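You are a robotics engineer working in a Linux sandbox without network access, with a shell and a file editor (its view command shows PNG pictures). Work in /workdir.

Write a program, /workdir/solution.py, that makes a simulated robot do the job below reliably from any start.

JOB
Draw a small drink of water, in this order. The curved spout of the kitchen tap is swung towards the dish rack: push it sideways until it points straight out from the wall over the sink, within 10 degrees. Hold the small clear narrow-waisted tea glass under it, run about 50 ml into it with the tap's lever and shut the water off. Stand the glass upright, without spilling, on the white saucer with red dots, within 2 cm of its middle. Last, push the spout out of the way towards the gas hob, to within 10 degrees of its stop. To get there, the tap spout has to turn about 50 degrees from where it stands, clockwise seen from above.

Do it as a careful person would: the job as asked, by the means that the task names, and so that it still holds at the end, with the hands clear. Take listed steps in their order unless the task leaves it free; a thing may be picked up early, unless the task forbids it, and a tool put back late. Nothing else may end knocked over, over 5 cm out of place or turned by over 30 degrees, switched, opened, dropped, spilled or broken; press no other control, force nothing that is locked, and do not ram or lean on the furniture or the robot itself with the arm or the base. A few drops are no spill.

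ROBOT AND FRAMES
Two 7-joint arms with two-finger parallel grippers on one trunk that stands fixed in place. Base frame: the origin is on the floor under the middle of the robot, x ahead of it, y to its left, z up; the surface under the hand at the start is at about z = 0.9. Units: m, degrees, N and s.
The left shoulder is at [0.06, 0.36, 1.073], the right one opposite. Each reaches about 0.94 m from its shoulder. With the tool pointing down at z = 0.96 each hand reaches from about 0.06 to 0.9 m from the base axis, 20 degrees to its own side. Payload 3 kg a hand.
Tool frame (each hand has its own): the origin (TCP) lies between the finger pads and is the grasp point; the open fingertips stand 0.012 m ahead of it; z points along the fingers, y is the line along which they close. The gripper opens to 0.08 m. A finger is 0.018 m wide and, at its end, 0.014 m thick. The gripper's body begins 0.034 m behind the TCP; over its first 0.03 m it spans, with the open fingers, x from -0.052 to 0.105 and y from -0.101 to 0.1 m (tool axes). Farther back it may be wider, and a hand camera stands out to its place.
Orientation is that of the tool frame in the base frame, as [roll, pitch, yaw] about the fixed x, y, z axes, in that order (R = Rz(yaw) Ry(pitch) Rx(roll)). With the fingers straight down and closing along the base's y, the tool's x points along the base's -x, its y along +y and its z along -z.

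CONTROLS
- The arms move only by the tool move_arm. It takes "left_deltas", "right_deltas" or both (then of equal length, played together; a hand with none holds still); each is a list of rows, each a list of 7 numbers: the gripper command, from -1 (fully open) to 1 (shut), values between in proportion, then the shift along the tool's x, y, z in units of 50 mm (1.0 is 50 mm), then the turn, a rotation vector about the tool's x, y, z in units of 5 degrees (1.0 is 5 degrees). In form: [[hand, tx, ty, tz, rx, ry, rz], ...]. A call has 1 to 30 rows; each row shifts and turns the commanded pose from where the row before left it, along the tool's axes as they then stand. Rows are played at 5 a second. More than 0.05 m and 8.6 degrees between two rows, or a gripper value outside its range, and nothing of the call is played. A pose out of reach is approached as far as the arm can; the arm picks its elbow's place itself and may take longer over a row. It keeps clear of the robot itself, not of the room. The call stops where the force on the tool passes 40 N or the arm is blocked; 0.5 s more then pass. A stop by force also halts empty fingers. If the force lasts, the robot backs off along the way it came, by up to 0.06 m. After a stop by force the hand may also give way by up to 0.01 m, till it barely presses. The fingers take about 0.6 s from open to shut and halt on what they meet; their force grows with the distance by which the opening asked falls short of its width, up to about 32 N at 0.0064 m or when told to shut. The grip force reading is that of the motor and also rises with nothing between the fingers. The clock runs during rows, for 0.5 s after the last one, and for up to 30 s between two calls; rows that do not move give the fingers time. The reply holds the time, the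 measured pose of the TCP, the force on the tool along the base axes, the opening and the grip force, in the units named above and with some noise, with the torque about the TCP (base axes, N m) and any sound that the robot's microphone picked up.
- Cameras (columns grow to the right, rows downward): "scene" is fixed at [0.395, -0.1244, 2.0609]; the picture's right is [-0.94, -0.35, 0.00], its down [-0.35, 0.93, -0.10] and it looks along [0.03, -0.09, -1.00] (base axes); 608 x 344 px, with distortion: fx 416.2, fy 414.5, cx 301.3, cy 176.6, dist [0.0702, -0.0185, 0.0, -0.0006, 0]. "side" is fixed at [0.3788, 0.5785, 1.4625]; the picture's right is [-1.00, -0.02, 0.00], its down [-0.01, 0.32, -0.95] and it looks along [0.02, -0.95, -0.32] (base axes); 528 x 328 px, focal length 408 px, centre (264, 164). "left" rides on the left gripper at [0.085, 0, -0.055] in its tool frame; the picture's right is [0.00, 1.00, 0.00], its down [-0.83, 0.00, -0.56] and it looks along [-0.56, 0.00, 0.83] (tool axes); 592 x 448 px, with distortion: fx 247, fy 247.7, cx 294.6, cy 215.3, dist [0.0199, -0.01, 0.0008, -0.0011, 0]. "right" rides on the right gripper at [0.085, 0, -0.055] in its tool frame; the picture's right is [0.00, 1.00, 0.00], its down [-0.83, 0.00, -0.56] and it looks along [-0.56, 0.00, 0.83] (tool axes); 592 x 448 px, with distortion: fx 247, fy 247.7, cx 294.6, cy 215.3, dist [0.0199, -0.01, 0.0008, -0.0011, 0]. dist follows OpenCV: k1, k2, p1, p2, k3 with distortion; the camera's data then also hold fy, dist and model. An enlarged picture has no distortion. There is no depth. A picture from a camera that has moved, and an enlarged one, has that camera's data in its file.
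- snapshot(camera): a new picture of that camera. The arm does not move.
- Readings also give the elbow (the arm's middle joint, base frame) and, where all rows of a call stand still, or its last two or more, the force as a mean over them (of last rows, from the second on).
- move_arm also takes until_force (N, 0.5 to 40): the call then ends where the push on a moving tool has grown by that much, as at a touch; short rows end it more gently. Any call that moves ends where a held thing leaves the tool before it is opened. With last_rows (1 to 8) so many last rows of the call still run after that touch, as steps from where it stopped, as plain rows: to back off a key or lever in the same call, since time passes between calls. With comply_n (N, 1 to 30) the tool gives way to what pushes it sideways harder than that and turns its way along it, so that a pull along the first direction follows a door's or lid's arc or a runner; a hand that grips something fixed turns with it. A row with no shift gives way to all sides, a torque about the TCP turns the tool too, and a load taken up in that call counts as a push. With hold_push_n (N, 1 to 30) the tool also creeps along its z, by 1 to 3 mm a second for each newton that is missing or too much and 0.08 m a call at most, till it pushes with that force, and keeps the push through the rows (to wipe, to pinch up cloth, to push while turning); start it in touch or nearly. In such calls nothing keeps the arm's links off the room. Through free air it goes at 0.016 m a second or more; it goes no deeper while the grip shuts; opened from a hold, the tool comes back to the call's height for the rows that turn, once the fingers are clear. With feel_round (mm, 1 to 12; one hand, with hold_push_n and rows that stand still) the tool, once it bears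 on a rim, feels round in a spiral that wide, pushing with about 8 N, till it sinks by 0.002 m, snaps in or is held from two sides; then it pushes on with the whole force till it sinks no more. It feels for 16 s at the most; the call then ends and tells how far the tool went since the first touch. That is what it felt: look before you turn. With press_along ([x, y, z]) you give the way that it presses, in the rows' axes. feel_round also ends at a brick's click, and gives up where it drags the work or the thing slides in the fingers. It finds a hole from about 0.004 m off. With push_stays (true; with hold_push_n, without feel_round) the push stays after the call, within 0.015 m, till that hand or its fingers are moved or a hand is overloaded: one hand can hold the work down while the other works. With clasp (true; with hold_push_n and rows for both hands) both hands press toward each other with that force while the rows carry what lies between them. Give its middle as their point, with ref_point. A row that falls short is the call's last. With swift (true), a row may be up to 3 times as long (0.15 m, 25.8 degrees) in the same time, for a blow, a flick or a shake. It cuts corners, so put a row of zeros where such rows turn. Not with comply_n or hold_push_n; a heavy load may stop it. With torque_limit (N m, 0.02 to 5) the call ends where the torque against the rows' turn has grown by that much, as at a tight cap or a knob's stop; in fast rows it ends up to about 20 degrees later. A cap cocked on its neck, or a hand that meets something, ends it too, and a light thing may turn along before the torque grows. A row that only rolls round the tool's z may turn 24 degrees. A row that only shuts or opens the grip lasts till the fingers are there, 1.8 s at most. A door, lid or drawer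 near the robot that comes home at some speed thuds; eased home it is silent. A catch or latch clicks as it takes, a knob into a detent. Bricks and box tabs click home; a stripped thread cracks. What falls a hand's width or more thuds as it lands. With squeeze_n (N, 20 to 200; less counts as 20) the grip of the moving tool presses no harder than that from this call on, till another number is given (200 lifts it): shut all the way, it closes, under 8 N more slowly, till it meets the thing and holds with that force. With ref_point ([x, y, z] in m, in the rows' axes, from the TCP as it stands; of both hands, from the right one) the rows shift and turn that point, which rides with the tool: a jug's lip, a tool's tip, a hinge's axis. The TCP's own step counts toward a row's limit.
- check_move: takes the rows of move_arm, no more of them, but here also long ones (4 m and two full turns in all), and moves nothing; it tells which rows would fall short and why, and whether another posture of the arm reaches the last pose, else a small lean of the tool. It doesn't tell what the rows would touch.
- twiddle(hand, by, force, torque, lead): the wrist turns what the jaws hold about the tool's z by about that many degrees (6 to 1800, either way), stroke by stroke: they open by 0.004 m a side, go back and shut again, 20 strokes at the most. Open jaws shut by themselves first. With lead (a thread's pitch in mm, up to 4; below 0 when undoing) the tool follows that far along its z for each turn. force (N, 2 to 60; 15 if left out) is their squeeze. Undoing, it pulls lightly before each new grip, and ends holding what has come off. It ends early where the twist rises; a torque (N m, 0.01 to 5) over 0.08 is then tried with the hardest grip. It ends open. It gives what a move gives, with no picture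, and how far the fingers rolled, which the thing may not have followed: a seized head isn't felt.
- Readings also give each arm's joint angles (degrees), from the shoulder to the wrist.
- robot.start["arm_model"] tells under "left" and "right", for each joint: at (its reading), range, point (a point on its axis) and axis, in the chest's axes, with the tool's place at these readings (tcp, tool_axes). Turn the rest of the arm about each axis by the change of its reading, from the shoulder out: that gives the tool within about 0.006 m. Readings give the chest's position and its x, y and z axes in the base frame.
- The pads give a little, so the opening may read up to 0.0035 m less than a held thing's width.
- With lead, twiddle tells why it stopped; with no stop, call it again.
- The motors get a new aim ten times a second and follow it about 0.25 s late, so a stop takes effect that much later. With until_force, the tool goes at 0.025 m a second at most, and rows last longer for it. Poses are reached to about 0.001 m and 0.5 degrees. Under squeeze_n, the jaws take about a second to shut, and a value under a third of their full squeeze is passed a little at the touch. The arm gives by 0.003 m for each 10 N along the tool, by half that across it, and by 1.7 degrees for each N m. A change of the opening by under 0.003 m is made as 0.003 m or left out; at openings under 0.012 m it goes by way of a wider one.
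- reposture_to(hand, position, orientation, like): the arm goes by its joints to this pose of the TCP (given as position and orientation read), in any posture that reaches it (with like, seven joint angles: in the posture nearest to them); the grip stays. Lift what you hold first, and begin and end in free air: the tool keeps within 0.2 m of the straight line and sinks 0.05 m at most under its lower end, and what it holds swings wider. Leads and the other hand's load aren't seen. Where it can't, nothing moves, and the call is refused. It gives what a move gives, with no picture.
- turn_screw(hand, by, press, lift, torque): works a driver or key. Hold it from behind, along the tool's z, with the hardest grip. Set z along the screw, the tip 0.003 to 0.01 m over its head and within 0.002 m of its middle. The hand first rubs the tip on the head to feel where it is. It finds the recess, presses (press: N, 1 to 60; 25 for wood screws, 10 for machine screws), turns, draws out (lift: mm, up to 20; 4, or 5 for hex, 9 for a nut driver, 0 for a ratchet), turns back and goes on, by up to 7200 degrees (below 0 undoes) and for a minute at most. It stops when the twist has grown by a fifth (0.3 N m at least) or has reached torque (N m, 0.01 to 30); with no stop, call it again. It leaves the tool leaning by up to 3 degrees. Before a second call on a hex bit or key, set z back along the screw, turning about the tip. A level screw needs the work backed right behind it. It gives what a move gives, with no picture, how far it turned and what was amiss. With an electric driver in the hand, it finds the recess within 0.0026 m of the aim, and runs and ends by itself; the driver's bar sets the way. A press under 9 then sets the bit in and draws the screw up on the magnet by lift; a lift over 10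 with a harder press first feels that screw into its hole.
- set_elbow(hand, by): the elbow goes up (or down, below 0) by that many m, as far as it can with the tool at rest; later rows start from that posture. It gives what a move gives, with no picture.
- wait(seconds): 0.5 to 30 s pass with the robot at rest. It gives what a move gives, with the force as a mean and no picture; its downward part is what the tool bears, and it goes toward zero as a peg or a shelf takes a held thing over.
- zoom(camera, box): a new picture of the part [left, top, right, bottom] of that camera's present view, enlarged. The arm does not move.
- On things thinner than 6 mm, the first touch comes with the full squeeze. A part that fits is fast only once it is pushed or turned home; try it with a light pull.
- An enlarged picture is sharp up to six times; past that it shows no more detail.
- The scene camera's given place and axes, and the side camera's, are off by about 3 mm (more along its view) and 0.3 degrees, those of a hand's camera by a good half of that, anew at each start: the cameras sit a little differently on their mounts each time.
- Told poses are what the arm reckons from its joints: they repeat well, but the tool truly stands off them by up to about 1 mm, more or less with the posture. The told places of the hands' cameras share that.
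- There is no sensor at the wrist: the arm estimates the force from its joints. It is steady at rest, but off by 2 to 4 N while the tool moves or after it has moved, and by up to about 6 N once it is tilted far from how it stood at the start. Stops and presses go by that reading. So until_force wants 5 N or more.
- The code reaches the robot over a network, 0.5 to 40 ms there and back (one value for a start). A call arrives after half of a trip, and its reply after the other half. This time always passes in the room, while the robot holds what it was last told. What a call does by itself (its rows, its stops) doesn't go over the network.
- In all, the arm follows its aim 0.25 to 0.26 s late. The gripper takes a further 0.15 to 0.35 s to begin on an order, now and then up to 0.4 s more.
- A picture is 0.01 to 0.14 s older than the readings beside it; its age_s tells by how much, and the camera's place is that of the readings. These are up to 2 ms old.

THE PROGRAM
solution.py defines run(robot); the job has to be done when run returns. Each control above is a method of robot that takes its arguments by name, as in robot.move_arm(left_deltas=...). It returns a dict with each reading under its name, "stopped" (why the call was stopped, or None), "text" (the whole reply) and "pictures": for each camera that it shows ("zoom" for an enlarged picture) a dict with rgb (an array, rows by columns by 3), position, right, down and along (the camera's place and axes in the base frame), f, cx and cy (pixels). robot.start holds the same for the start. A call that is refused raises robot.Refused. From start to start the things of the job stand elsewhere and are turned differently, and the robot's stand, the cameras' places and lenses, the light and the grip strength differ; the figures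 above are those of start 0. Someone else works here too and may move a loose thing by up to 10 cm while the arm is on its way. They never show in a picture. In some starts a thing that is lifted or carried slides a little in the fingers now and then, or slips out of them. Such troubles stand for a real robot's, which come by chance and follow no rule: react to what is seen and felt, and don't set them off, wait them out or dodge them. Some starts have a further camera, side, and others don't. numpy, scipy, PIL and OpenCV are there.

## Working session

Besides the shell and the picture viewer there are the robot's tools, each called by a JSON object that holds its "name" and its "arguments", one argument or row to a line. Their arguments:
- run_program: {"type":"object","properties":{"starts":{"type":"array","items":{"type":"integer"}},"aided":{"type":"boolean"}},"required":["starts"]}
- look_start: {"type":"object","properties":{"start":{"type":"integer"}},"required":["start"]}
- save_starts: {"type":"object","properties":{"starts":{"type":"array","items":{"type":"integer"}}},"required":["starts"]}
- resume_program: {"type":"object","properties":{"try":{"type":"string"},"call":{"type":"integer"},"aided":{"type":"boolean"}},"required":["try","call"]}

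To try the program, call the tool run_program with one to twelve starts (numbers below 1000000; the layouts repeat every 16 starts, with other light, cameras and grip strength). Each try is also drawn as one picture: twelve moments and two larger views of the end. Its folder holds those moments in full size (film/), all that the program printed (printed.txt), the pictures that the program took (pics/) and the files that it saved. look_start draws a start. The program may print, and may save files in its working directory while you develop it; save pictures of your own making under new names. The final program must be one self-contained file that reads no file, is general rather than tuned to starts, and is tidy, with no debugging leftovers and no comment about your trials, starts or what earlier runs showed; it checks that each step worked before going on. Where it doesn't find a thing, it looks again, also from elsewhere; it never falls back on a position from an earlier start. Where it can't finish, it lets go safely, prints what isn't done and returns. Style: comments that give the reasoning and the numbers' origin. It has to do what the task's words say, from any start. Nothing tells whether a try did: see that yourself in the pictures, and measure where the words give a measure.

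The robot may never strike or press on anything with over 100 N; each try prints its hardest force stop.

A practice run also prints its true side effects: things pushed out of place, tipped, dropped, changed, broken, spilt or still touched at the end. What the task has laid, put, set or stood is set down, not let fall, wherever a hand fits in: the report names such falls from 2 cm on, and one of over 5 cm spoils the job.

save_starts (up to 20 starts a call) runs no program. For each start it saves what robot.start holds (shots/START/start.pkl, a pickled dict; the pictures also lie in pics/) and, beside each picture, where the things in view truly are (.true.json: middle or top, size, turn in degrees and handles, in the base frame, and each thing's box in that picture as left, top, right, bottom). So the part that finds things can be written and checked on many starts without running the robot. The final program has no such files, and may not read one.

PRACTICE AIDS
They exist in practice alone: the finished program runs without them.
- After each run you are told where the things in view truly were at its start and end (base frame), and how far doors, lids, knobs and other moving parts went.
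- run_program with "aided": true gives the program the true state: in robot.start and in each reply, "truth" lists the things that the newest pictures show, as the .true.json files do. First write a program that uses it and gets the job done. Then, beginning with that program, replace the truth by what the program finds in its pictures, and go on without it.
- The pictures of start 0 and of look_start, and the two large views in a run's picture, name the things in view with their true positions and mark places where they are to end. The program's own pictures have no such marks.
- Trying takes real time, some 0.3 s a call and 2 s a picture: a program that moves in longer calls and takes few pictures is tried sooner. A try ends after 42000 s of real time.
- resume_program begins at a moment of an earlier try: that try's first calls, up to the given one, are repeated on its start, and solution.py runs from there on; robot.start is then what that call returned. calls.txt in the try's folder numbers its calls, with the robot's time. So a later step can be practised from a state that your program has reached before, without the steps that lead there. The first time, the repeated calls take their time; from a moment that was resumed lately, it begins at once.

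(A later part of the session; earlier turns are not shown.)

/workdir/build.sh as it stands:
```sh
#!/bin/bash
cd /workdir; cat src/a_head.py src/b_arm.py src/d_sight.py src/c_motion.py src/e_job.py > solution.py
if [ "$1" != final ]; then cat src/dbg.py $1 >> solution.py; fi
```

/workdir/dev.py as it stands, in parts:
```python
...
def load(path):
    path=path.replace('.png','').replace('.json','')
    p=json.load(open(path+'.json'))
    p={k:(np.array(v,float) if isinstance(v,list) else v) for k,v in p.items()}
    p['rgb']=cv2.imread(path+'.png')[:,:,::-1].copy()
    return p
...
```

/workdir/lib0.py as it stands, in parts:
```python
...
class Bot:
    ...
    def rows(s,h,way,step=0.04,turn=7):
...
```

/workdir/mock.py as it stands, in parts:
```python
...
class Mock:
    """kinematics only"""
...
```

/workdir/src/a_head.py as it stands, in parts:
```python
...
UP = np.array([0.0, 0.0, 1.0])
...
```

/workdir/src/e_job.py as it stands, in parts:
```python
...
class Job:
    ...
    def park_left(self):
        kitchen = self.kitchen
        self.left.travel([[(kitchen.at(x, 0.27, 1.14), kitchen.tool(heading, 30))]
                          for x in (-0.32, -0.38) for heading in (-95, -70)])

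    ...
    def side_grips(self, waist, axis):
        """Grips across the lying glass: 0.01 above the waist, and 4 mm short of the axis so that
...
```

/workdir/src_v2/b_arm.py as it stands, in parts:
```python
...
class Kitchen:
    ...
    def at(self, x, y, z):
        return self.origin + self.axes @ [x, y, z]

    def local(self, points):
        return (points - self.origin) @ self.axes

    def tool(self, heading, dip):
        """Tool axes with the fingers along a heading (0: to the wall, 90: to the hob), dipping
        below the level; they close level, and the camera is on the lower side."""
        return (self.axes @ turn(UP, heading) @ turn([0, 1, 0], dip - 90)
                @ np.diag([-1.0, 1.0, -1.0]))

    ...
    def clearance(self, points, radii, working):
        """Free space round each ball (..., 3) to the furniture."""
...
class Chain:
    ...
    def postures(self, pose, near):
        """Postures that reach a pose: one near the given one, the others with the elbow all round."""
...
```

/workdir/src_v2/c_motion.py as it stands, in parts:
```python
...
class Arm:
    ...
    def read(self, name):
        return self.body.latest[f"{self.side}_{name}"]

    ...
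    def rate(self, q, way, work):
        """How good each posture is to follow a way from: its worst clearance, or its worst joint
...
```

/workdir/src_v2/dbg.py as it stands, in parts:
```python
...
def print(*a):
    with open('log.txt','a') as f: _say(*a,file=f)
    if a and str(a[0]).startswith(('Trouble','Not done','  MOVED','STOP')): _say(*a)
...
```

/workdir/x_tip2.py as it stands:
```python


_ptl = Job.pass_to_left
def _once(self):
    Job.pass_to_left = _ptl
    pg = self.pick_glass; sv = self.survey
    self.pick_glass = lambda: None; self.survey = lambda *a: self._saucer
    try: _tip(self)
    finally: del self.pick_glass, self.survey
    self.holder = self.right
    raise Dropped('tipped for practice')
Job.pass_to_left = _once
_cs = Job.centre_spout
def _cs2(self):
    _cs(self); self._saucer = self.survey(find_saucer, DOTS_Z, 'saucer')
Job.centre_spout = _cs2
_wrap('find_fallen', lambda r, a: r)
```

```bash
cd /workdir && ./build.sh "x_tip0.py x_tip2.py" && diff runs/043_start204/solution.py solution.py; cat runs/043_start6086/printed.txt | tail -20; grep -n "STOP\|==\|Trouble\|Not done\|find_fallen" runs/043_start203/log.txt | cut -c1-200 | tail -30
```

```text
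1049,1051c1049,1052
<     def side_grip(self, waist, axis, lean):
<         """The grip on the lying glass: 0.01 above its waist, and 4 mm short of its axis so that the
<         rim clears the palm. Leaning towards the rim, the hand clears the counter once it is upright."""
---
>     def side_grips(self, waist, axis):
>         """Grips across the lying glass: 0.01 above the waist, and 4 mm short of the axis so that
>         the rim clears the palm. They lean towards the rim, and the camera is on that side, so that
>         hand and camera clear the counter once the glass is upright."""
1053,1054c1054,1056
<         return backed((waist + 0.01 * axis, self.kitchen.tool(np.degrees(np.arctan2(y, x)), 90 - lean)),
<                       0.004)
---
>         heading = np.degrees(np.arctan2(y, x))
>         return [backed((waist + 0.01 * axis, self.kitchen.tool(heading, dip)), 0.004)
>                 for dip in (70, 78)]
1057c1059
<         """Take the fallen glass across its side, turn it upright and stand it where it first stood."""
---
>         """Take the fallen glass from above, turn it upright and stand it where it first stood."""
1061d1062
<             grips = [self.side_grip(waist, axis, lean) for lean in (20, 12)]
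1063c1064
<             above, grip = right.travel([[raised(grip, 0.1), grip] for grip in grips])
---
>             above, grip = right.travel([[raised(g, 0.1), g] for g in self.side_grips(waist, axis)])
1065c1066
<             if seen is None or np.linalg.norm(seen[0] - waist) > 0.004 or seen[1] @ axis < 0.99:
---
>             if seen is None or np.linalg.norm(seen[0] - waist) > 0.005 or seen[1] @ axis < 0.99:
1076,1077c1077,1079
<         right.travel([[self.holding_at(self.first_place + (RIM_H + h) * UP, heading)
<                        for h in (0.09, 0.002)] for heading in range(0, 360, 30)])
---
>         rim = self.first_place + RIM_H * UP
>         right.travel([[self.holding_at(rim + h * UP, heading) for h in (0.09, 0.002)]
>                       for heading in range(0, 360, 30)])
1081,1082c1083,1084
<     def find_again(self):
<         """After a slip: the rim of the standing glass, or None if it had to be stood up first."""
---
>     def pick_again(self):
>         """After a slip: if there is no rim to be gripped, the glass may lie on its side."""
1084c1086
<             return self.survey(find_rim, COUNTER_Z + RIM_H, "the glass")
---
>             self.pick_glass()
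1086,1088c1088,1091
<             print("Trouble: the glass doesn't stand any more.")
<         self.stand_glass_up()
<         return None
---
>             if self.holder:
>                 raise
>             self.stand_glass_up()
>             self.pick_glass()
1317c1320,1323
<                 self.pick_glass(self.find_again() if attempt else None)
---
>                 if attempt == 0:
>                     self.pick_glass()
>                 else:
>                     self.pick_again()
Trouble: tipped for practice; looking for it.
Trouble: the glass doesn't stand any more.
Not done: fill the glass and stand it on the saucer; push the spout towards the hob. Reason: the right arm finds no clear way.
1:== find_kitchen
6:== park_left
12:== swing_spout
28:== pick_glass
48:Trouble: tipped for practice; looking for it.
49:== release
52:== park_left
71:Trouble: the glass doesn't stand any more.
74:   find_fallen (([ 0.3517, -0.62  ,  0.923 ]), ([0.8829, 0.4695, 0.    ])) 0.00
81:   find_fallen (([ 0.3547, -0.6225,  0.923 ]), ([0.8988, 0.4384, 0.    ])) 0.00
89:   find_fallen (([ 0.3552, -0.6205,  0.923 ]), ([0.8988, 0.4384, 0.    ])) 0.00
96:   find_fallen (([ 0.3542, -0.623 ,  0.923 ]), ([0.8988, 0.4384, 0.    ])) 0.00
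104:   find_fallen None 0.00
107:   find_fallen None 0.00
110:   find_fallen (([ 0.3522, -0.619 ,  0.923 ]), ([0.9135, 0.4067, 0.    ])) 0.00
117:   find_fallen (([ 0.3537, -0.6225,  0.923 ]), ([0.8988, 0.4384, 0.    ])) 0.00
125:   find_fallen (([ 0.3547, -0.62  ,  0.923 ]), ([0.8988, 0.4384, 0.    ])) 0.00
132:   find_fallen (([ 0.3537, -0.6225,  0.923 ]), ([0.8829, 0.4695, 0.    ])) 0.00
135:Not done: fill the glass and stand it on the saucer; push the spout towards the hob. Reason: the fallen glass can't be gripped.
```

```bash
cd /workdir && sed -n 74,104p runs/043_start203/log.txt | cut -c1-260; ls runs/043_start203/pics | tail -30
```

```text
   find_fallen (([ 0.3517, -0.62  ,  0.923 ]), ([0.8829, 0.4695, 0.    ])) 0.00
#65 93.2 move r [0.2493, -0.5463, 1.19] F [-1.0, -0.8, 0.6] w 0.0801 0.1 q [4, -65, -27, 144, -25, 98, -12]    
#66 95.3 repo r [0.2801, -0.4489, 1.1929] F [-1.0, -0.4, 1.6] w 0.0801 0.0 q [-30, -58, 6, 146, 2, 94, 19] dq 1.1   
#67 97.0 repo r [0.3537, -0.4233, 1.08] F [-1.4, -1.0, -0.2] w 0.0801 0.1 q [-66, -52, 41, 148, 31, 91, 49] dq 0.3   
#68 98.3 repo r [0.375, -0.5118, 1.0624] F [-0.3, 0.1, 0.0] w 0.0801 0.0 q [-86, -53, 53, 146, 35, 81, 65] dq 2.9   
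#69 99.7 repo r [0.3619, -0.6147, 1.0264] F [0.0, -0.2, 0.0] w 0.0801 0.1 q [-110, -56, 67, 144, 40, 73, 79] dq 3.5   
#70 100.4 move r [0.3609, -0.6144, 1.0273] F [-1.3, -0.5, 1.0] w 0.0801 0.1 q [-109, -57, 67, 144, 40, 72, 80]    
   find_fallen (([ 0.3547, -0.6225,  0.923 ]), ([0.8988, 0.4384, 0.    ])) 0.00
#72 103.9 move r [0.3604, -0.6156, 0.9823] F [-1.3, 0.7, 0.9] w 0.0801 0.1 q [-111, -55, 73, 147, 45, 66, 79]   stopped in row 11 (right hand): the force on the tool changed by as much as was asked; the commanded pose now lies on the row's line, as far along a
#73 105.4 move r [0.362, -0.6144, 1.0272] F [-1.3, 0.1, -0.5] w 0.0801 0.1 q [-110, -57, 67, 144, 40, 73, 80]    
#74 107.3 repo r [0.3383, -0.5726, 1.0688] F [-0.8, -0.9, 0.3] w 0.0801 0.1 q [-92, -49, 50, 146, 28, 78, 48] dq 2.7   
#75 108.8 repo r [0.3012, -0.5437, 1.0839] F [-1.8, -0.8, -0.3] w 0.0801 0.1 q [-76, -45, 34, 148, 18, 84, 13] dq 3.4   
#76 110.1 repo r [0.3233, -0.5294, 1.1367] F [-0.8, -0.9, -0.6] w 0.0801 0.1 q [-75, -50, 32, 144, 21, 87, -11] dq 0.2   
#77 111.4 repo r [0.3394, -0.5065, 1.1899] F [-0.9, -0.7, -1.5] w 0.0801 0.0 q [-73, -54, 30, 139, 24, 91, -34] dq 1.0   
#78 112.1 move r [0.3388, -0.5068, 1.19] F [-1.6, 0.5, -0.2] w 0.0801 0.1 q [-73, -54, 30, 139, 24, 91, -34]    
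   find_fallen (([ 0.3552, -0.6205,  0.923 ]), ([0.8988, 0.4384, 0.    ])) 0.00
#80 123.2 move r [0.3388, -0.5068, 1.19] F [-1.6, 0.5, -0.3] w 0.0801 0.0 q [-73, -54, 30, 139, 24, 91, -34]    
#81 125.0 repo r [0.2965, -0.5627, 1.1394] F [-1.1, 0.1, -0.3] w 0.0801 0.1 q [-87, -58, 36, 146, 23, 85, -5] dq 2.5   
#82 126.4 repo r [0.2266, -0.6109, 1.0899] F [-0.6, 0.0, 0.4] w 0.0801 0.1 q [-102, -61, 44, 153, 23, 80, 24] dq 3.3   
#83 127.8 repo r [0.2968, -0.6175, 1.0688] F [-0.6, 0.0, 0.2] w 0.0801 0.0 q [-106, -59, 55, 148, 31, 77, 53] dq 2.8   
#84 129.2 repo r [0.3655, -0.6155, 1.0264] F [-2.0, 0.0, 0.2] w 0.0801 0.1 q [-112, -59, 68, 143, 42, 75, 80] dq 3.6   
#85 129.9 move r [0.3645, -0.6155, 1.0276] F [-2.0, 0.3, -0.7] w 0.0801 0.0 q [-112, -59, 68, 143, 42, 75, 80]    
   find_fallen (([ 0.3542, -0.623 ,  0.923 ]), ([0.8988, 0.4384, 0.    ])) 0.00
#87 133.1 move r [0.3645, -0.6159, 0.9877] F [-0.8, -0.2, 1.5] w 0.0801 0.1 q [-113, -57, 73, 146, 46, 70, 80]   stopped in row 10 (right hand): the force on the tool changed by as much as was asked; the commanded pose now lies on the row's line, as far along 
#88 134.4 move r [0.3649, -0.6152, 1.0268] F [-2.2, -1.1, -0.4] w 0.0801 0.0 q [-112, -58, 68, 143, 41, 75, 81]    
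#89 136.0 repo r [0.3298, -0.6205, 1.092] F [-0.6, -0.6, 0.6] w 0.0801 0.0 q [-103, -54, 53, 143, 31, 76, 48] dq 3.1   
#90 137.6 repo r [0.2816, -0.6232, 1.1438] F [-0.6, -0.7, 0.0] w 0.0801 0.2 q [-102, -57, 42, 143, 27, 82, 8] dq 1.8   
#91 139.1 repo r [0.2221, -0.6258, 1.1767] F [-1.6, -0.3, 0.9] w 0.0801 0.0 q [-91, -52, 24, 144, 16, 84, -24] dq 4.3   
#92 140.6 repo r [0.1587, -0.6262, 1.1899] F [-1.0, 0.1, 0.3] w 0.0801 0.1 q [-85, -52, 10, 144, 8, 87, -59] dq 4.4   
#93 141.3 move r [0.1589, -0.6262, 1.1899] F [-0.9, 0.2, 0.2] w 0.0801 0.0 q [-85, -52, 10, 144, 8, 87, -59]    
   find_fallen None 0.00
060_right.json
060_right.png
063_right.json
063_right.png
067_right.json
067_right.png
070_right.json
070_right.png
074_right.json
074_right.png
077_right.json
077_right.png
086_right.json
086_right.png
096_right.json
096_right.png
105_right.json
105_right.png
114_right.json
114_right.png
118_right.json
118_right.png
122_right.json
122_right.png
130_right.json
130_right.png
139_right.json
139_right.png
147_right.json
147_right.png
```

View /workdir/runs/043_start203/film.png

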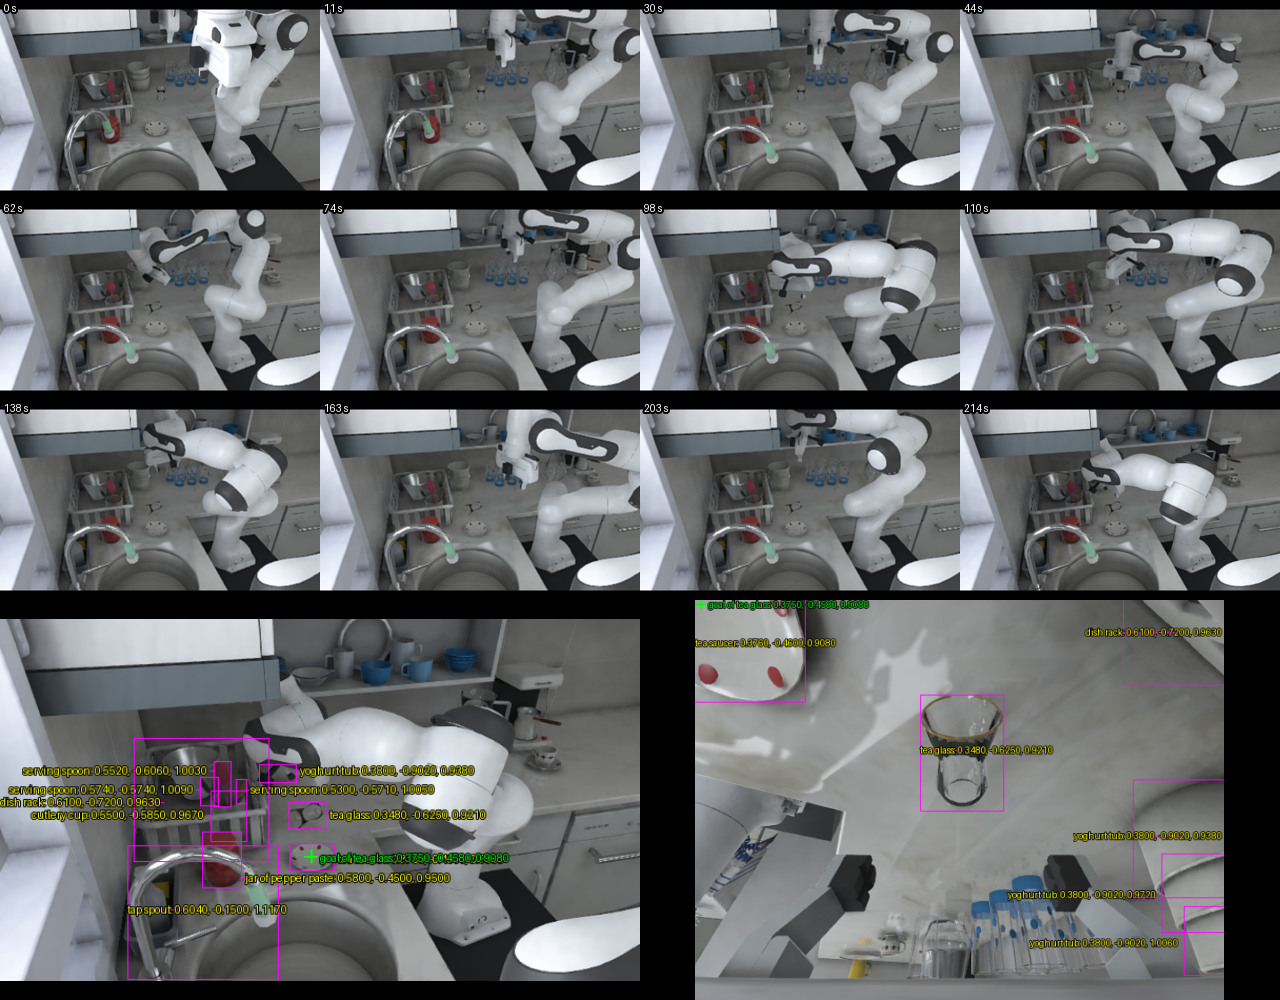

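```bash
cd /workdir && cat mock.py; cat runs/041_start6086/printed.txt; ls runs/041_start6086; grep -n "find_fallen" runs/043_start6086/log.txt | head; grep -n "find_sink\|find_yaw" runs/043_start6086/log.txt
```

```text
import pickle,numpy as np,json,glob
from scipy.spatial.transform import Rotation
class Mock:
    """kinematics only"""
    class Refused(Exception): pass
    def __init__(s,i,ns,truth=None):
        st=pickle.load(open(f'/workdir/shots/{i}/start.pkl','rb')); s.start=st; s.ns=ns
        th={}
        for f in glob.glob(f'/workdir/shots/{i}/pics/*.true.json'):
            for t in json.load(open(f))['things']: th[t['name']]=t
        s.th=th; st['truth']=list(th.values())
        s.c={h:ns['Chain'](st,h) for h in('left','right')}
        s.q={h:s.c[h].q0.copy() for h in s.c}; s.w={h:0.08 for h in s.c}; s.t=0; s.trace=[]; s.n=0
    def reply(s,stopped=None):
        s.n+=1
        r={'stopped':stopped,'text':'','t':round(s.t,1),'pictures':{}}
        for h in s.c:
            p,R=[x[0] for x in s.c[h].forward(s.q[h][None])[:2]]
            r[h+'_position']=p.round(4).tolist(); r[h+'_orientation']=Rotation.from_matrix(R).as_euler('xyz',degrees=True).round(1).tolist()
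            r[h+'_joint angles']=np.degrees(s.q[h]).round(1).tolist(); r[h+'_grip_width']=s.w[h]; r[h+'_finger_force']=0; r[h+'_ft_force']=[0,0,0]; r[h+'_mean force']=[0,0,0]
        return r
    def move_arm(s,left_deltas=None,right_deltas=None,**k):
        for h,rows in(('left',left_deltas),('right',right_deltas)):
            if not rows: continue
            assert len(rows)<=30
            c=s.c[h];q=s.q[h][None]; p,R=[x[0] for x in c.forward(q)[:2]]
            for r in rows:
                assert np.linalg.norm(r[1:4])<=1.0001 and np.linalg.norm(r[4:])*5<=8.6,r
                p2=p+R@np.array(r[1:4])*0.05; R2=R@Rotation.from_rotvec(np.radians(np.array(r[4:])*5)).as_matrix()
                for pose in s.ns['blend']((p,R),(p2,R2),[.33,.67,1,1,1]): q,e=c.step(q,*pose)
                p,R=p2,R2; s.q[h]=q[0]; s.trace.append((h,'row',dict(s.q)))
            s.w[h]=max(0.04 if rows[-1][0]>0.99 else 0,(1-rows[-1][0])*0.04); s.t+=0.2*len(rows)+.5
        return s.reply()
    def reposture_to(s,hand,position,orientation,like):
        a=s.q[hand]; t,_,p,_=s.c[hand].forward(np.radians([like])); s.etz=min(getattr(s,'etz',9),p[0,3,2]-t[0,2]); s.nrep=getattr(s,'nrep',0)+1
        for u in np.linspace(0,1,8)[1:]:
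            s.q[hand]=a+u*(np.radians(like)-a); s.trace.append((hand,'joint',dict(s.q)))
        s.t+=1.6; return s.reply()
    def wait(s,seconds): s.t+=seconds; return s.reply()
Trouble: the glass slipped out of the fingers; looking for it.
Not done: fill the glass and stand it on the saucer; push the spout towards the hob. Reason: the glass is not to be seen.
calls.txt
film
film.png
pics
printed.txt
solution.py
84:   find_fallen (([ 0.3228, -0.6646,  0.923 ]), ([0.9994, 0.0349, 0.    ])) 0.00
2:   find_sink [ 0.5176 -0.1288] 0.00
3:   find_yaw 0.09999999999743636 0.00
```

```bash
cd /workdir && cat > t77.py <<'E'
import sys,time
import numpy as np
from mock import Mock
src=''.join(open('src/'+f).read() for f in('a_head.py','b_arm.py','d_sight.py','c_motion.py','e_job.py'))
rng=np.random.default_rng(int(sys.argv[1])); n=0; t0=time.time(); rows=[]
opts=[(roll,lean) for roll in (0,180) for lean in (20,12,0,-15)]
while time.time()-t0<240:
    i=n%16
    ns={}; exec(src,ns); m=Mock(i,ns); th=m.th; UP=ns['UP']; T=np.array(th['tap spout']['pivot'][:2]); g=np.array(th['tea glass']['centre'][:2])
    j=ns['Job'](m); k=j.kitchen=j.body.kitchen=ns['Kitchen'](T,0); k.spout_angle=0; j.first_place=np.r_[g,0.9]
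    while True:
        yaw=rng.uniform(0,360); a=ns['turn'](UP,yaw)[:,0]; w=np.r_[g+rng.normal(0,0.025,2),0.923]+0.05*a
        if np.allclose(k.clearance(np.array([w+0.036*a,w,w-0.05*a]),0,True),0.023): break
    n+=1; j.park_left(); R=j.right; r=[]
    for roll,lean in opts:
        gr=ns['backed']((w+0.01*a,k.tool(yaw+180,90-lean)@ns['turn'](UP,roll)),0.004); way=[ns['raised'](gr,0.1),gr]
        q=R.chain.postures(way[0],R.q)
        sc=np.where(R.clearance(q)>0.003,R.rate(q,way,'reach'),-1).max() if len(q) else -1
        r.append(sc)
    rows.append([*k.local(w)[:2],yaw,*r])
np.save(f'/tmp/g{sys.argv[1]}.npy',rows)
E
(python3 t77.py 1 & python3 t77.py 2; wait); python3 - <<'E'
import numpy as np
r=np.vstack([np.load('/tmp/g1.npy'),np.load('/tmp/g2.npy')]); s=r[:,3:]
print(len(r),(s>0).mean(0).round(2),'first two',(s[:,:2]>0).any(1).mean(),'any',(s>0).any(1).mean(), 'any>12mm',(s>0.014).any(1).mean(),'first>12',(s[:,:2]>0.014).any(1).mean())
bad=r[~(s>0).any(1)]; print(np.round(bad[:25,:3],2))
print(np.histogram(r[~(s[:,:2]>0).any(1),2],12,(0,360))[0],np.histogram(r[:,2],12,(0,360))[0])
E
```

```text
901 [0.61 0.63 0.69 0.7  0.65 0.68 0.73 0.74] first two 0.6437291897891232 any 0.8579356270810211 any>12mm 0.8013318534961155 first>12 0.5504994450610433
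[[-2.2000e-01 -2.4000e-01  4.1710e+01]
 [-5.0000e-01 -5.6000e-01  1.9029e+02]
 [-2.6000e-01 -4.3000e-01  6.8980e+01]
 [-2.8000e-01 -5.0000e-01  5.4190e+01]
 [-2.6000e-01 -3.5000e-01  2.7667e+02]
 [-2.8000e-01 -4.4000e-01  6.4290e+01]
 [-4.7000e-01 -6.1000e-01  3.0229e+02]
 [-3.1000e-01 -5.4000e-01  2.8263e+02]
 [-3.8000e-01 -5.8000e-01  1.8137e+02]
 [-5.5000e-01 -4.2000e-01  1.9440e+02]
 [-3.1000e-01 -5.2000e-01  6.9050e+01]
 [-2.1000e-01 -2.4000e-01  3.3690e+01]
 [-2.9000e-01 -4.4000e-01  5.6280e+01]
 [-2.6000e-01 -2.8000e-01  2.9470e+01]
 [-2.8000e-01 -4.4000e-01  3.3480e+01]
 [-2.6000e-01 -2.9000e-01  2.2332e+02]
 [-3.1000e-01 -3.7000e-01  6.2780e+01]
 [-3.0000e-01 -5.9000e-01  2.9259e+02]
 [-3.5000e-01 -5.8000e-01  3.5548e+02]
 [-2.7000e-01 -5.3000e-01  2.9300e+02]
 [-2.8000e-01 -5.0000e-01  3.3020e+01]
 [-3.0000e-01 -5.0000e-01  5.6840e+01]
 [-2.8000e-01 -4.5000e-01  5.9970e+01]
 [-4.9000e-01 -3.8000e-01  5.8420e+01]
 [-2.6000e-01 -4.2000e-01  1.0361e+02]]
[26 36 24 23 29 25 25 19 26 33 18 37] [74 84 69 69 60 87 81 85 82 70 61 79]
```

{"name": "run_program", "arguments": {
  "starts": [200,202,204,205]
}}

```text
start 200: the program ran to its end; ended at 129 s after 93 calls; force stops 0; side effects: tea glass tipped; picture: runs/044_start200/film.png
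truly, at the start (base frame, m): tap spout middle [0.688, -0.274, 1.117], turned to 50.0 degrees (shut -35.0, open 50.0); tea glass middle [0.329, -0.559, 0.943], turned -7.0 degrees; tea saucer middle [0.37, -0.414, 0.908], turned 91.0 degrees; serving spoon middle [0.58, -0.621, 1.005], turned 119.0 degrees; serving spoon middle [0.623, -0.624, 1.009], turned 34.0 degrees; serving spoon middle [0.601, -0.656, 1.003], turned -82.0 degrees; blue dish cloth middle [0.374, 0.117, 0.916], its own corners [[0.287, 0.147, 0.901], [0.335, 0.047, 0.902], [0.454, 0.029, 0.901], [0.414, 0.229, 0.924]], 51% lying open; cutlery cup middle [0.6, -0.635, 0.967], turned -90.0 degrees; glass wall cupboard door middle [0.528, -0.421, 1.754], turned to 0.0 degrees (shut 0.0, open 92.0); jar of pepper paste middle [0.63, -0.5, 0.95], turned -94.0 degrees; soap pump middle [0.75, -0.355, 1.06], slid to -0.0 (shut 0.0, open 0.014)
truly, at the end (base frame, m): tap spout middle [0.654, -0.201, 1.117], turned to 0.4 degrees (shut -35.0, open 50.0); tea glass middle [0.399, -0.651, 0.922], turned -83.0 degrees; tea saucer middle [0.37, -0.414, 0.908], turned 91.0 degrees; blue dish cloth middle [0.374, 0.117, 0.916], its own corners [[0.287, 0.147, 0.901], [0.335, 0.047, 0.902], [0.454, 0.029, 0.901], [0.414, 0.229, 0.924]], 51% lying open; front left hob knob middle [0.435, 0.275, 0.97], turned to 0.0 degrees (shut 0.0, open 160.0); hob spark button middle [0.355, 0.275, 0.964], slid to -0.0 (shut 0.0, open 0.003); back left hob knob middle [0.52, 0.275, 0.97], turned to 0.0 degrees (shut 0.0, open 160.0); serving spoon middle [0.58, -0.621, 1.005], turned 119.0 degrees; front right hob knob middle [0.605, 0.275, 0.97], turned to 0.0 degrees (shut 0.0, open 160.0); silk posy in foam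 middle [0.74, 0.06, 1.026], turned -90.0 degrees; serving spoon middle [0.601, -0.656, 1.003], turned -82.0 degrees; lace pot middle [0.74, 0.058, 0.963], turned -90.0 degrees; serving spoon middle [0.623, -0.624, 1.009], turned 34.0 degrees; back right hob knob middle [0.69, 0.275, 0.97], turned to 0.0 degrees (shut 0.0, open 160.0); cutlery cup middle [0.6, -0.635, 0.967], turned -90.0 degrees; steel soup pot lid middle [0.455, 0.455, 1.089], turned -90.0 degrees
truly, parts that move: tap spout turns from -35 (shut) to 50 (open) degrees: 50 at the start, 0.4 to 50 on the way, 0.4 at the end; glass wall cupboard door turns from 0 (shut) to 92 (open) degrees: 0 at the start, 0 to 0 on the way, 0 at the end; soap pump slides from 0 (shut) to 14 (open) mm: -0 at the start, -0 to -0 on the way, -0 at the end; front left hob knob turns from 0 (shut) to 160 (open) degrees: 0 at the start, 0 to 0 on the way, 0 at the end; hob spark button slides from 0 (shut) to 3 (open) mm: -0 at the start, -0 to -0 on the way, -0 at the end; back left hob knob turns from 0 (shut) to 160 (open) degrees: 0 at the start, 0 to 0 on the way, 0 at the end; front right hob knob turns from 0 (shut) to 160 (open) degrees: 0 at the start, 0 to 0 on the way, 0 at the end; back right hob knob turns from 0 (shut) to 160 (open) degrees: 0 at the start, 0 to 0 on the way, 0 at the end
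Trouble: tipped for practice; looking for it.
Not done: fill the glass and stand it on the saucer; push the spout towards the hob. Reason: the right arm finds no clear way.

start 202: the program ran to its end; ended at 414 s after 316 calls; force stops 0; side effects: none; picture: runs/044_start202/film.png
truly, at the start (base frame, m): tap spout middle [0.688, -0.223, 1.117], turned to 50.0 degrees (shut -35.0, open 50.0); tea glass middle [0.365, -0.659, 0.943], turned -133.0 degrees; tea saucer middle [0.49, -0.473, 0.908], turned -90.0 degrees; glass wall cupboard door middle [0.528, -0.371, 1.754], turned to 0.0 degrees (shut 0.0, open 92.0); serving spoon middle [0.58, -0.571, 1.005], turned 119.0 degrees
truly, at the end (base frame, m): tap spout middle [0.668, -0.101, 1.117], turned to -30.8 degrees (shut -35.0, open 50.0); tea glass middle [0.487, -0.469, 0.948], turned -8.0 degrees; tea saucer middle [0.49, -0.473, 0.908], turned -90.0 degrees; blue dish cloth middle [0.374, 0.167, 0.916], its own corners [[0.287, 0.197, 0.901], [0.335, 0.097, 0.902], [0.454, 0.079, 0.901], [0.414, 0.279, 0.924]], 51% lying open; back left hob knob middle [0.52, 0.325, 0.97], turned to 0.0 degrees (shut 0.0, open 160.0); front right hob knob middle [0.605, 0.325, 0.97], turned to 0.0 degrees (shut 0.0, open 160.0); silk posy in foam middle [0.74, 0.11, 1.026], turned -90.0 degrees; lace pot middle [0.74, 0.108, 0.963], turned -90.0 degrees; back right hob knob middle [0.69, 0.325, 0.97], turned to 0.0 degrees (shut 0.0, open 160.0); kitchen tap lever middle [0.694, -0.22, 0.967], turned to -0.0 degrees (shut 0.0, open 48.0); soap pump middle [0.75, -0.305, 1.06], slid to -0.0 (shut 0.0, open 0.014)
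truly, parts that move: tap spout turns from -35 (shut) to 50 (open) degrees: 50 at the start, -30.8 to 50 on the way, -30.8 at the end; glass wall cupboard door turns from 0 (shut) to 92 (open) degrees: 0 at the start, 0 to 0 on the way, 0 at the end; hob spark button slides from 0 (shut) to 3 (open) mm: -0 at the start, -0 to -0 on the way, -0 at the end; front left hob knob turns from 0 (shut) to 160 (open) degrees: 0 at the start, 0 to 0 on the way, 0 at the end; back left hob knob turns from 0 (shut) to 160 (open) degrees: 0 at the start, 0 to 0 on the way, 0 at the end; front right hob knob turns from 0 (shut) to 160 (open) degrees: 0 at the start, 0 to 0 on the way, 0 at the end; back right hob knob turns from 0 (shut) to 160 (open) degrees: 0 at the start, 0 to 0 on the way, 0 at the end; hob drawer slides from 0 (shut) to 379 (open) mm: 0 at the start, 0 to 0 on the way, 0 at the end
Trouble: tipped for practice; looking for it.

start 204: the program ran to its end; ended at 318 s after 227 calls; force stops 0; side effects: none; picture: runs/044_start204/film.png
truly, at the start (base frame, m): tap spout middle [0.788, -0.174, 1.117], turned to 50.0 degrees (shut -35.0, open 50.0); tea glass middle [0.538, -0.584, 0.943], turned -141.0 degrees; tea saucer middle [0.492, -0.417, 0.908], turned -150.0 degrees; serving spoon middle [0.68, -0.521, 1.005], turned 119.0 degrees; serving spoon middle [0.723, -0.524, 1.009], turned 34.0 degrees; serving spoon middle [0.701, -0.556, 1.003], turned -82.0 degrees
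truly, at the end (base frame, m): tap spout middle [0.767, -0.052, 1.117], turned to -30.5 degrees (shut -35.0, open 50.0); tea glass middle [0.495, -0.419, 0.948], turned -18.0 degrees; tea saucer middle [0.492, -0.417, 0.908], turned -150.0 degrees; blue dish cloth middle [0.474, 0.217, 0.916], its own corners [[0.387, 0.247, 0.901], [0.435, 0.147, 0.902], [0.554, 0.129, 0.901], [0.514, 0.329, 0.924]], 51% lying open; back left hob knob middle [0.62, 0.375, 0.97], turned to 0.0 degrees (shut 0.0, open 160.0); front right hob knob middle [0.705, 0.375, 0.97], turned to 0.0 degrees (shut 0.0, open 160.0); silk posy in foam middle [0.84, 0.16, 1.026], turned -90.0 degrees; lace pot middle [0.84, 0.158, 0.963], turned -90.0 degrees; back right hob knob middle [0.79, 0.375, 0.97], turned to 0.0 degrees (shut 0.0, open 160.0); kitchen tap lever middle [0.794, -0.171, 0.967], turned to -0.0 degrees (shut 0.0, open 48.0); steel soup pot lid middle [0.555, 0.555, 1.089], turned -90.0 degrees; steel soup pot middle [0.555, 0.555, 1.027], turned -90.0 degrees; soap pump middle [0.85, -0.255, 1.06], slid to -0.0 (shut 0.0, open 0.014)
truly, parts that move: tap spout turns from -35 (shut) to 50 (open) degrees: 50 at the start, -30.5 to 50 on the way, -30.5 at the end; hob spark button slides from 0 (shut) to 3 (open) mm: -0 at the start, -0 to -0 on the way, -0 at the end; front left hob knob turns from 0 (shut) to 160 (open) degrees: 0 at the start, 0 to 0 on the way, 0 at the end; back left hob knob turns from 0 (shut) to 160 (open) degrees: 0 at the start, 0 to 0 on the way, 0 at the end; front right hob knob turns from 0 (shut) to 160 (open) degrees: 0 at the start, 0 to 0 on the way, 0 at the end; back right hob knob turns from 0 (shut) to 160 (open) degrees: 0 at the start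, 0 to 0 on the way, 0 at the end; hob drawer slides from 0 (shut) to 379 (open) mm: 0 at the start, 0 to 0 on the way, 0 at the end; soap pump slides from 0 (shut) to 14 (open) mm: -0 at the start, -0 to -0 on the way, -0 at the end
Trouble: tipped for practice; looking for it.
STOP deviates #129 [-18.   0.  18. 124.  27.  31. -61.]

start 205: the program ran to its end; ended at 343 s after 218 calls; force stops 0; side effects: none; picture: runs/044_start205/film.png
truly, at the start (base frame, m): tap spout middle [0.738, -0.224, 1.117], turned to 50.0 degrees (shut -35.0, open 50.0); tea glass middle [0.478, -0.438, 0.943], turned 112.0 degrees; tea saucer middle [0.409, -0.67, 0.908], turned 21.0 degrees; glass wall cupboard door middle [0.578, -0.371, 1.754], turned to 0.0 degrees (shut 0.0, open 92.0); blue dish cloth middle [0.424, 0.167, 0.916], its own corners [[0.337, 0.197, 0.901], [0.385, 0.097, 0.902], [0.504, 0.079, 0.901], [0.464, 0.279, 0.924]], 51% lying open; serving spoon middle [0.63, -0.571, 1.005], turned 119.0 degrees
truly, at the end (base frame, m): tap spout middle [0.718, -0.101, 1.117], turned to -31.0 degrees (shut -35.0, open 50.0); tea glass middle [0.404, -0.675, 0.948], turned -171.0 degrees; tea saucer middle [0.409, -0.67, 0.908], turned 21.0 degrees; blue dish cloth middle [0.424, 0.167, 0.916], its own corners [[0.337, 0.197, 0.901], [0.385, 0.097, 0.902], [0.504, 0.079, 0.901], [0.464, 0.279, 0.924]], 51% lying open; silk posy in foam middle [0.79, 0.11, 1.026], turned -90.0 degrees; lace pot middle [0.79, 0.108, 0.963], turned -90.0 degrees; back right hob knob middle [0.74, 0.325, 0.97], turned to 0.0 degrees (shut 0.0, open 160.0); kitchen tap lever middle [0.744, -0.221, 0.967], turned to -0.0 degrees (shut 0.0, open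 48.0); soap pump middle [0.8, -0.305, 1.06], slid to -0.0 (shut 0.0, open 0.014)
truly, parts that move: tap spout turns from -35 (shut) to 50 (open) degrees: 50 at the start, -31 to 50 on the way, -31 at the end; glass wall cupboard door turns from 0 (shut) to 92 (open) degrees: 0 at the start, 0 to 0 on the way, 0 at the end; front left hob knob turns from 0 (shut) to 160 (open) degrees: 0 at the start, 0 to 0 on the way, 0 at the end; hob spark button slides from 0 (shut) to 3 (open) mm: -0 at the start, -0 to -0 on the way, -0 at the end; back left hob knob turns from 0 (shut) to 160 (open) degrees: 0 at the start, 0 to 0 on the way, 0 at the end; front right hob knob turns from 0 (shut) to 160 (open) degrees: 0 at the start, 0 to 0 on the way, 0 at the end; kitchen tap lever turns from 0 (shut) to 48 (open) degrees: -0 at the start, -0 to 4.5 on the way, -0 at the end; back right hob knob turns from 0 (shut) to 160 (open) degrees: 0 at the start, 0 to 0 on the way, 0 at the end
Trouble: tipped for practice; looking for it.
STOP deviates #80 [ 143.   13. -117.  109.   -4.  114.   27.]
STOP deviates #173 [ 118.   -0. -115.  126.   29.   43.  -27.]
```

```bash
cd /workdir && cat > t78.py <<'E'
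import sys,time
import numpy as np
from mock import Mock
src=''.join(open('src/'+f).read() for f in('a_head.py','b_arm.py','d_sight.py','c_motion.py','e_job.py'))
spots=[(-0.40,-0.30),(-0.36,-0.36),(-0.42,-0.40),(-0.38,-0.46),(-0.40,-0.52),(-0.46,-0.48)]
yaws=range(0,360,30); out={}
for i in range(int(sys.argv[1]),16,2):
    ns={}; exec(src,ns); m=Mock(i,ns); th=m.th; UP=ns['UP']; T=np.array(th['tap spout']['pivot'][:2])
    j=ns['Job'](m); k=j.kitchen=j.body.kitchen=ns['Kitchen'](T,0); k.spout_angle=0
    j.park_left(); R=j.right; res=np.zeros((len(spots),12))
    for a_,s in enumerate(spots):
        for b_,yaw in enumerate(yaws):
            a=ns['turn'](UP,yaw)[:,0]; w=k.at(*s,0.923); best=-1
            for gr in j.side_grips(w,a):
                way=[ns['raised'](gr,0.1),gr]; q=R.chain.postures(way[0],R.q)
                if len(q): best=max(best,np.where(R.clearance(q)>0.003,R.rate(q,way,'reach'),-1).max())
            res[a_,b_]=best
    np.save(f'/tmp/f{i}.npy',res); print(i,T.round(2),k.local(np.array(th['tea glass']['centre']))[:2].round(2),k.local(np.array(th['tea saucer']['centre']))[:2].round(2))
E
(python3 t78.py 0 & python3 t78.py 1; wait); python3 - <<'E'
import numpy as np
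np.set_printoptions(linewidth=150)
r=np.array([np.load(f'/tmp/f{i}.npy') for i in range(16)])
print((r>0).sum(0)); print((r>0.02).sum(0))
E
```

```text
1 [ 0.7  -0.15] [-0.53 -0.41] [-0.37 -0.48]
3 [ 0.8  -0.15] [-0.4  -0.27] [-0.34 -0.44]
5 [ 0.75 -0.1 ] [-0.34 -0.53] [-0.45 -0.47]
7 [ 0.75 -0.15] [-0.43 -0.4 ] [-0.39 -0.22]
9 [ 0.7 -0.2] [-0.22 -0.27] [-0.37 -0.44]
11 [ 0.7  -0.15] [-0.41 -0.55] [-0.32 -0.31]
13 [ 0.8  -0.15] [-0.32 -0.29] [-0.39 -0.52]
15 [ 0.7  -0.15] [-0.5  -0.42] [-0.31 -0.26]
0 [ 0.7 -0.1] [-0.29 -0.47] [-0.41 -0.23]
2 [ 0.7 -0.1] [-0.36 -0.41] [-0.35 -0.25]
4 [ 0.7  -0.15] [-0.36 -0.33] [-0.38 -0.45]
6 [ 0.75 -0.1 ] [-0.46 -0.51] [-0.28 -0.26]
8 [ 0.75 -0.2 ] [-0.42 -0.36] [-0.38 -0.21]
10 [ 0.75 -0.15] [-0.38 -0.51] [-0.26 -0.32]
12 [ 0.85 -0.1 ] [-0.31 -0.48] [-0.36 -0.32]
14 [ 0.85 -0.1 ] [-0.42 -0.42] [-0.44 -0.18]
[[16 16 16  9  7  5  5  7 10 16 16 16]
 [16 16 16 16 14 10 14 16 16 16 16 16]
 [16 16 16 10  8  8  8 14 16 16 16 16]
 [16 16 16 16 16 16 16 16 16 16 16 16]
 [16 16 16 16 16 16 16 16 16 16 16 16]
 [16 16 16 14 14 14 14 16 16 16 16 16]]
[[16 16  9  4  2  2  2  4  5 10 14 16]
 [ 0 16 14  9  7  5  7  8 14 16 16 16]
 [16 16  7  5  4  4  5  6  8 16 16 16]
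 [16 16 16 14 10 10 14 14 16 16 16 16]
 [16 16 16 16 14 14 16 16 16 16 16 16]
 [16 16  8  8  5  6  8 12 16 16 16 16]]
```

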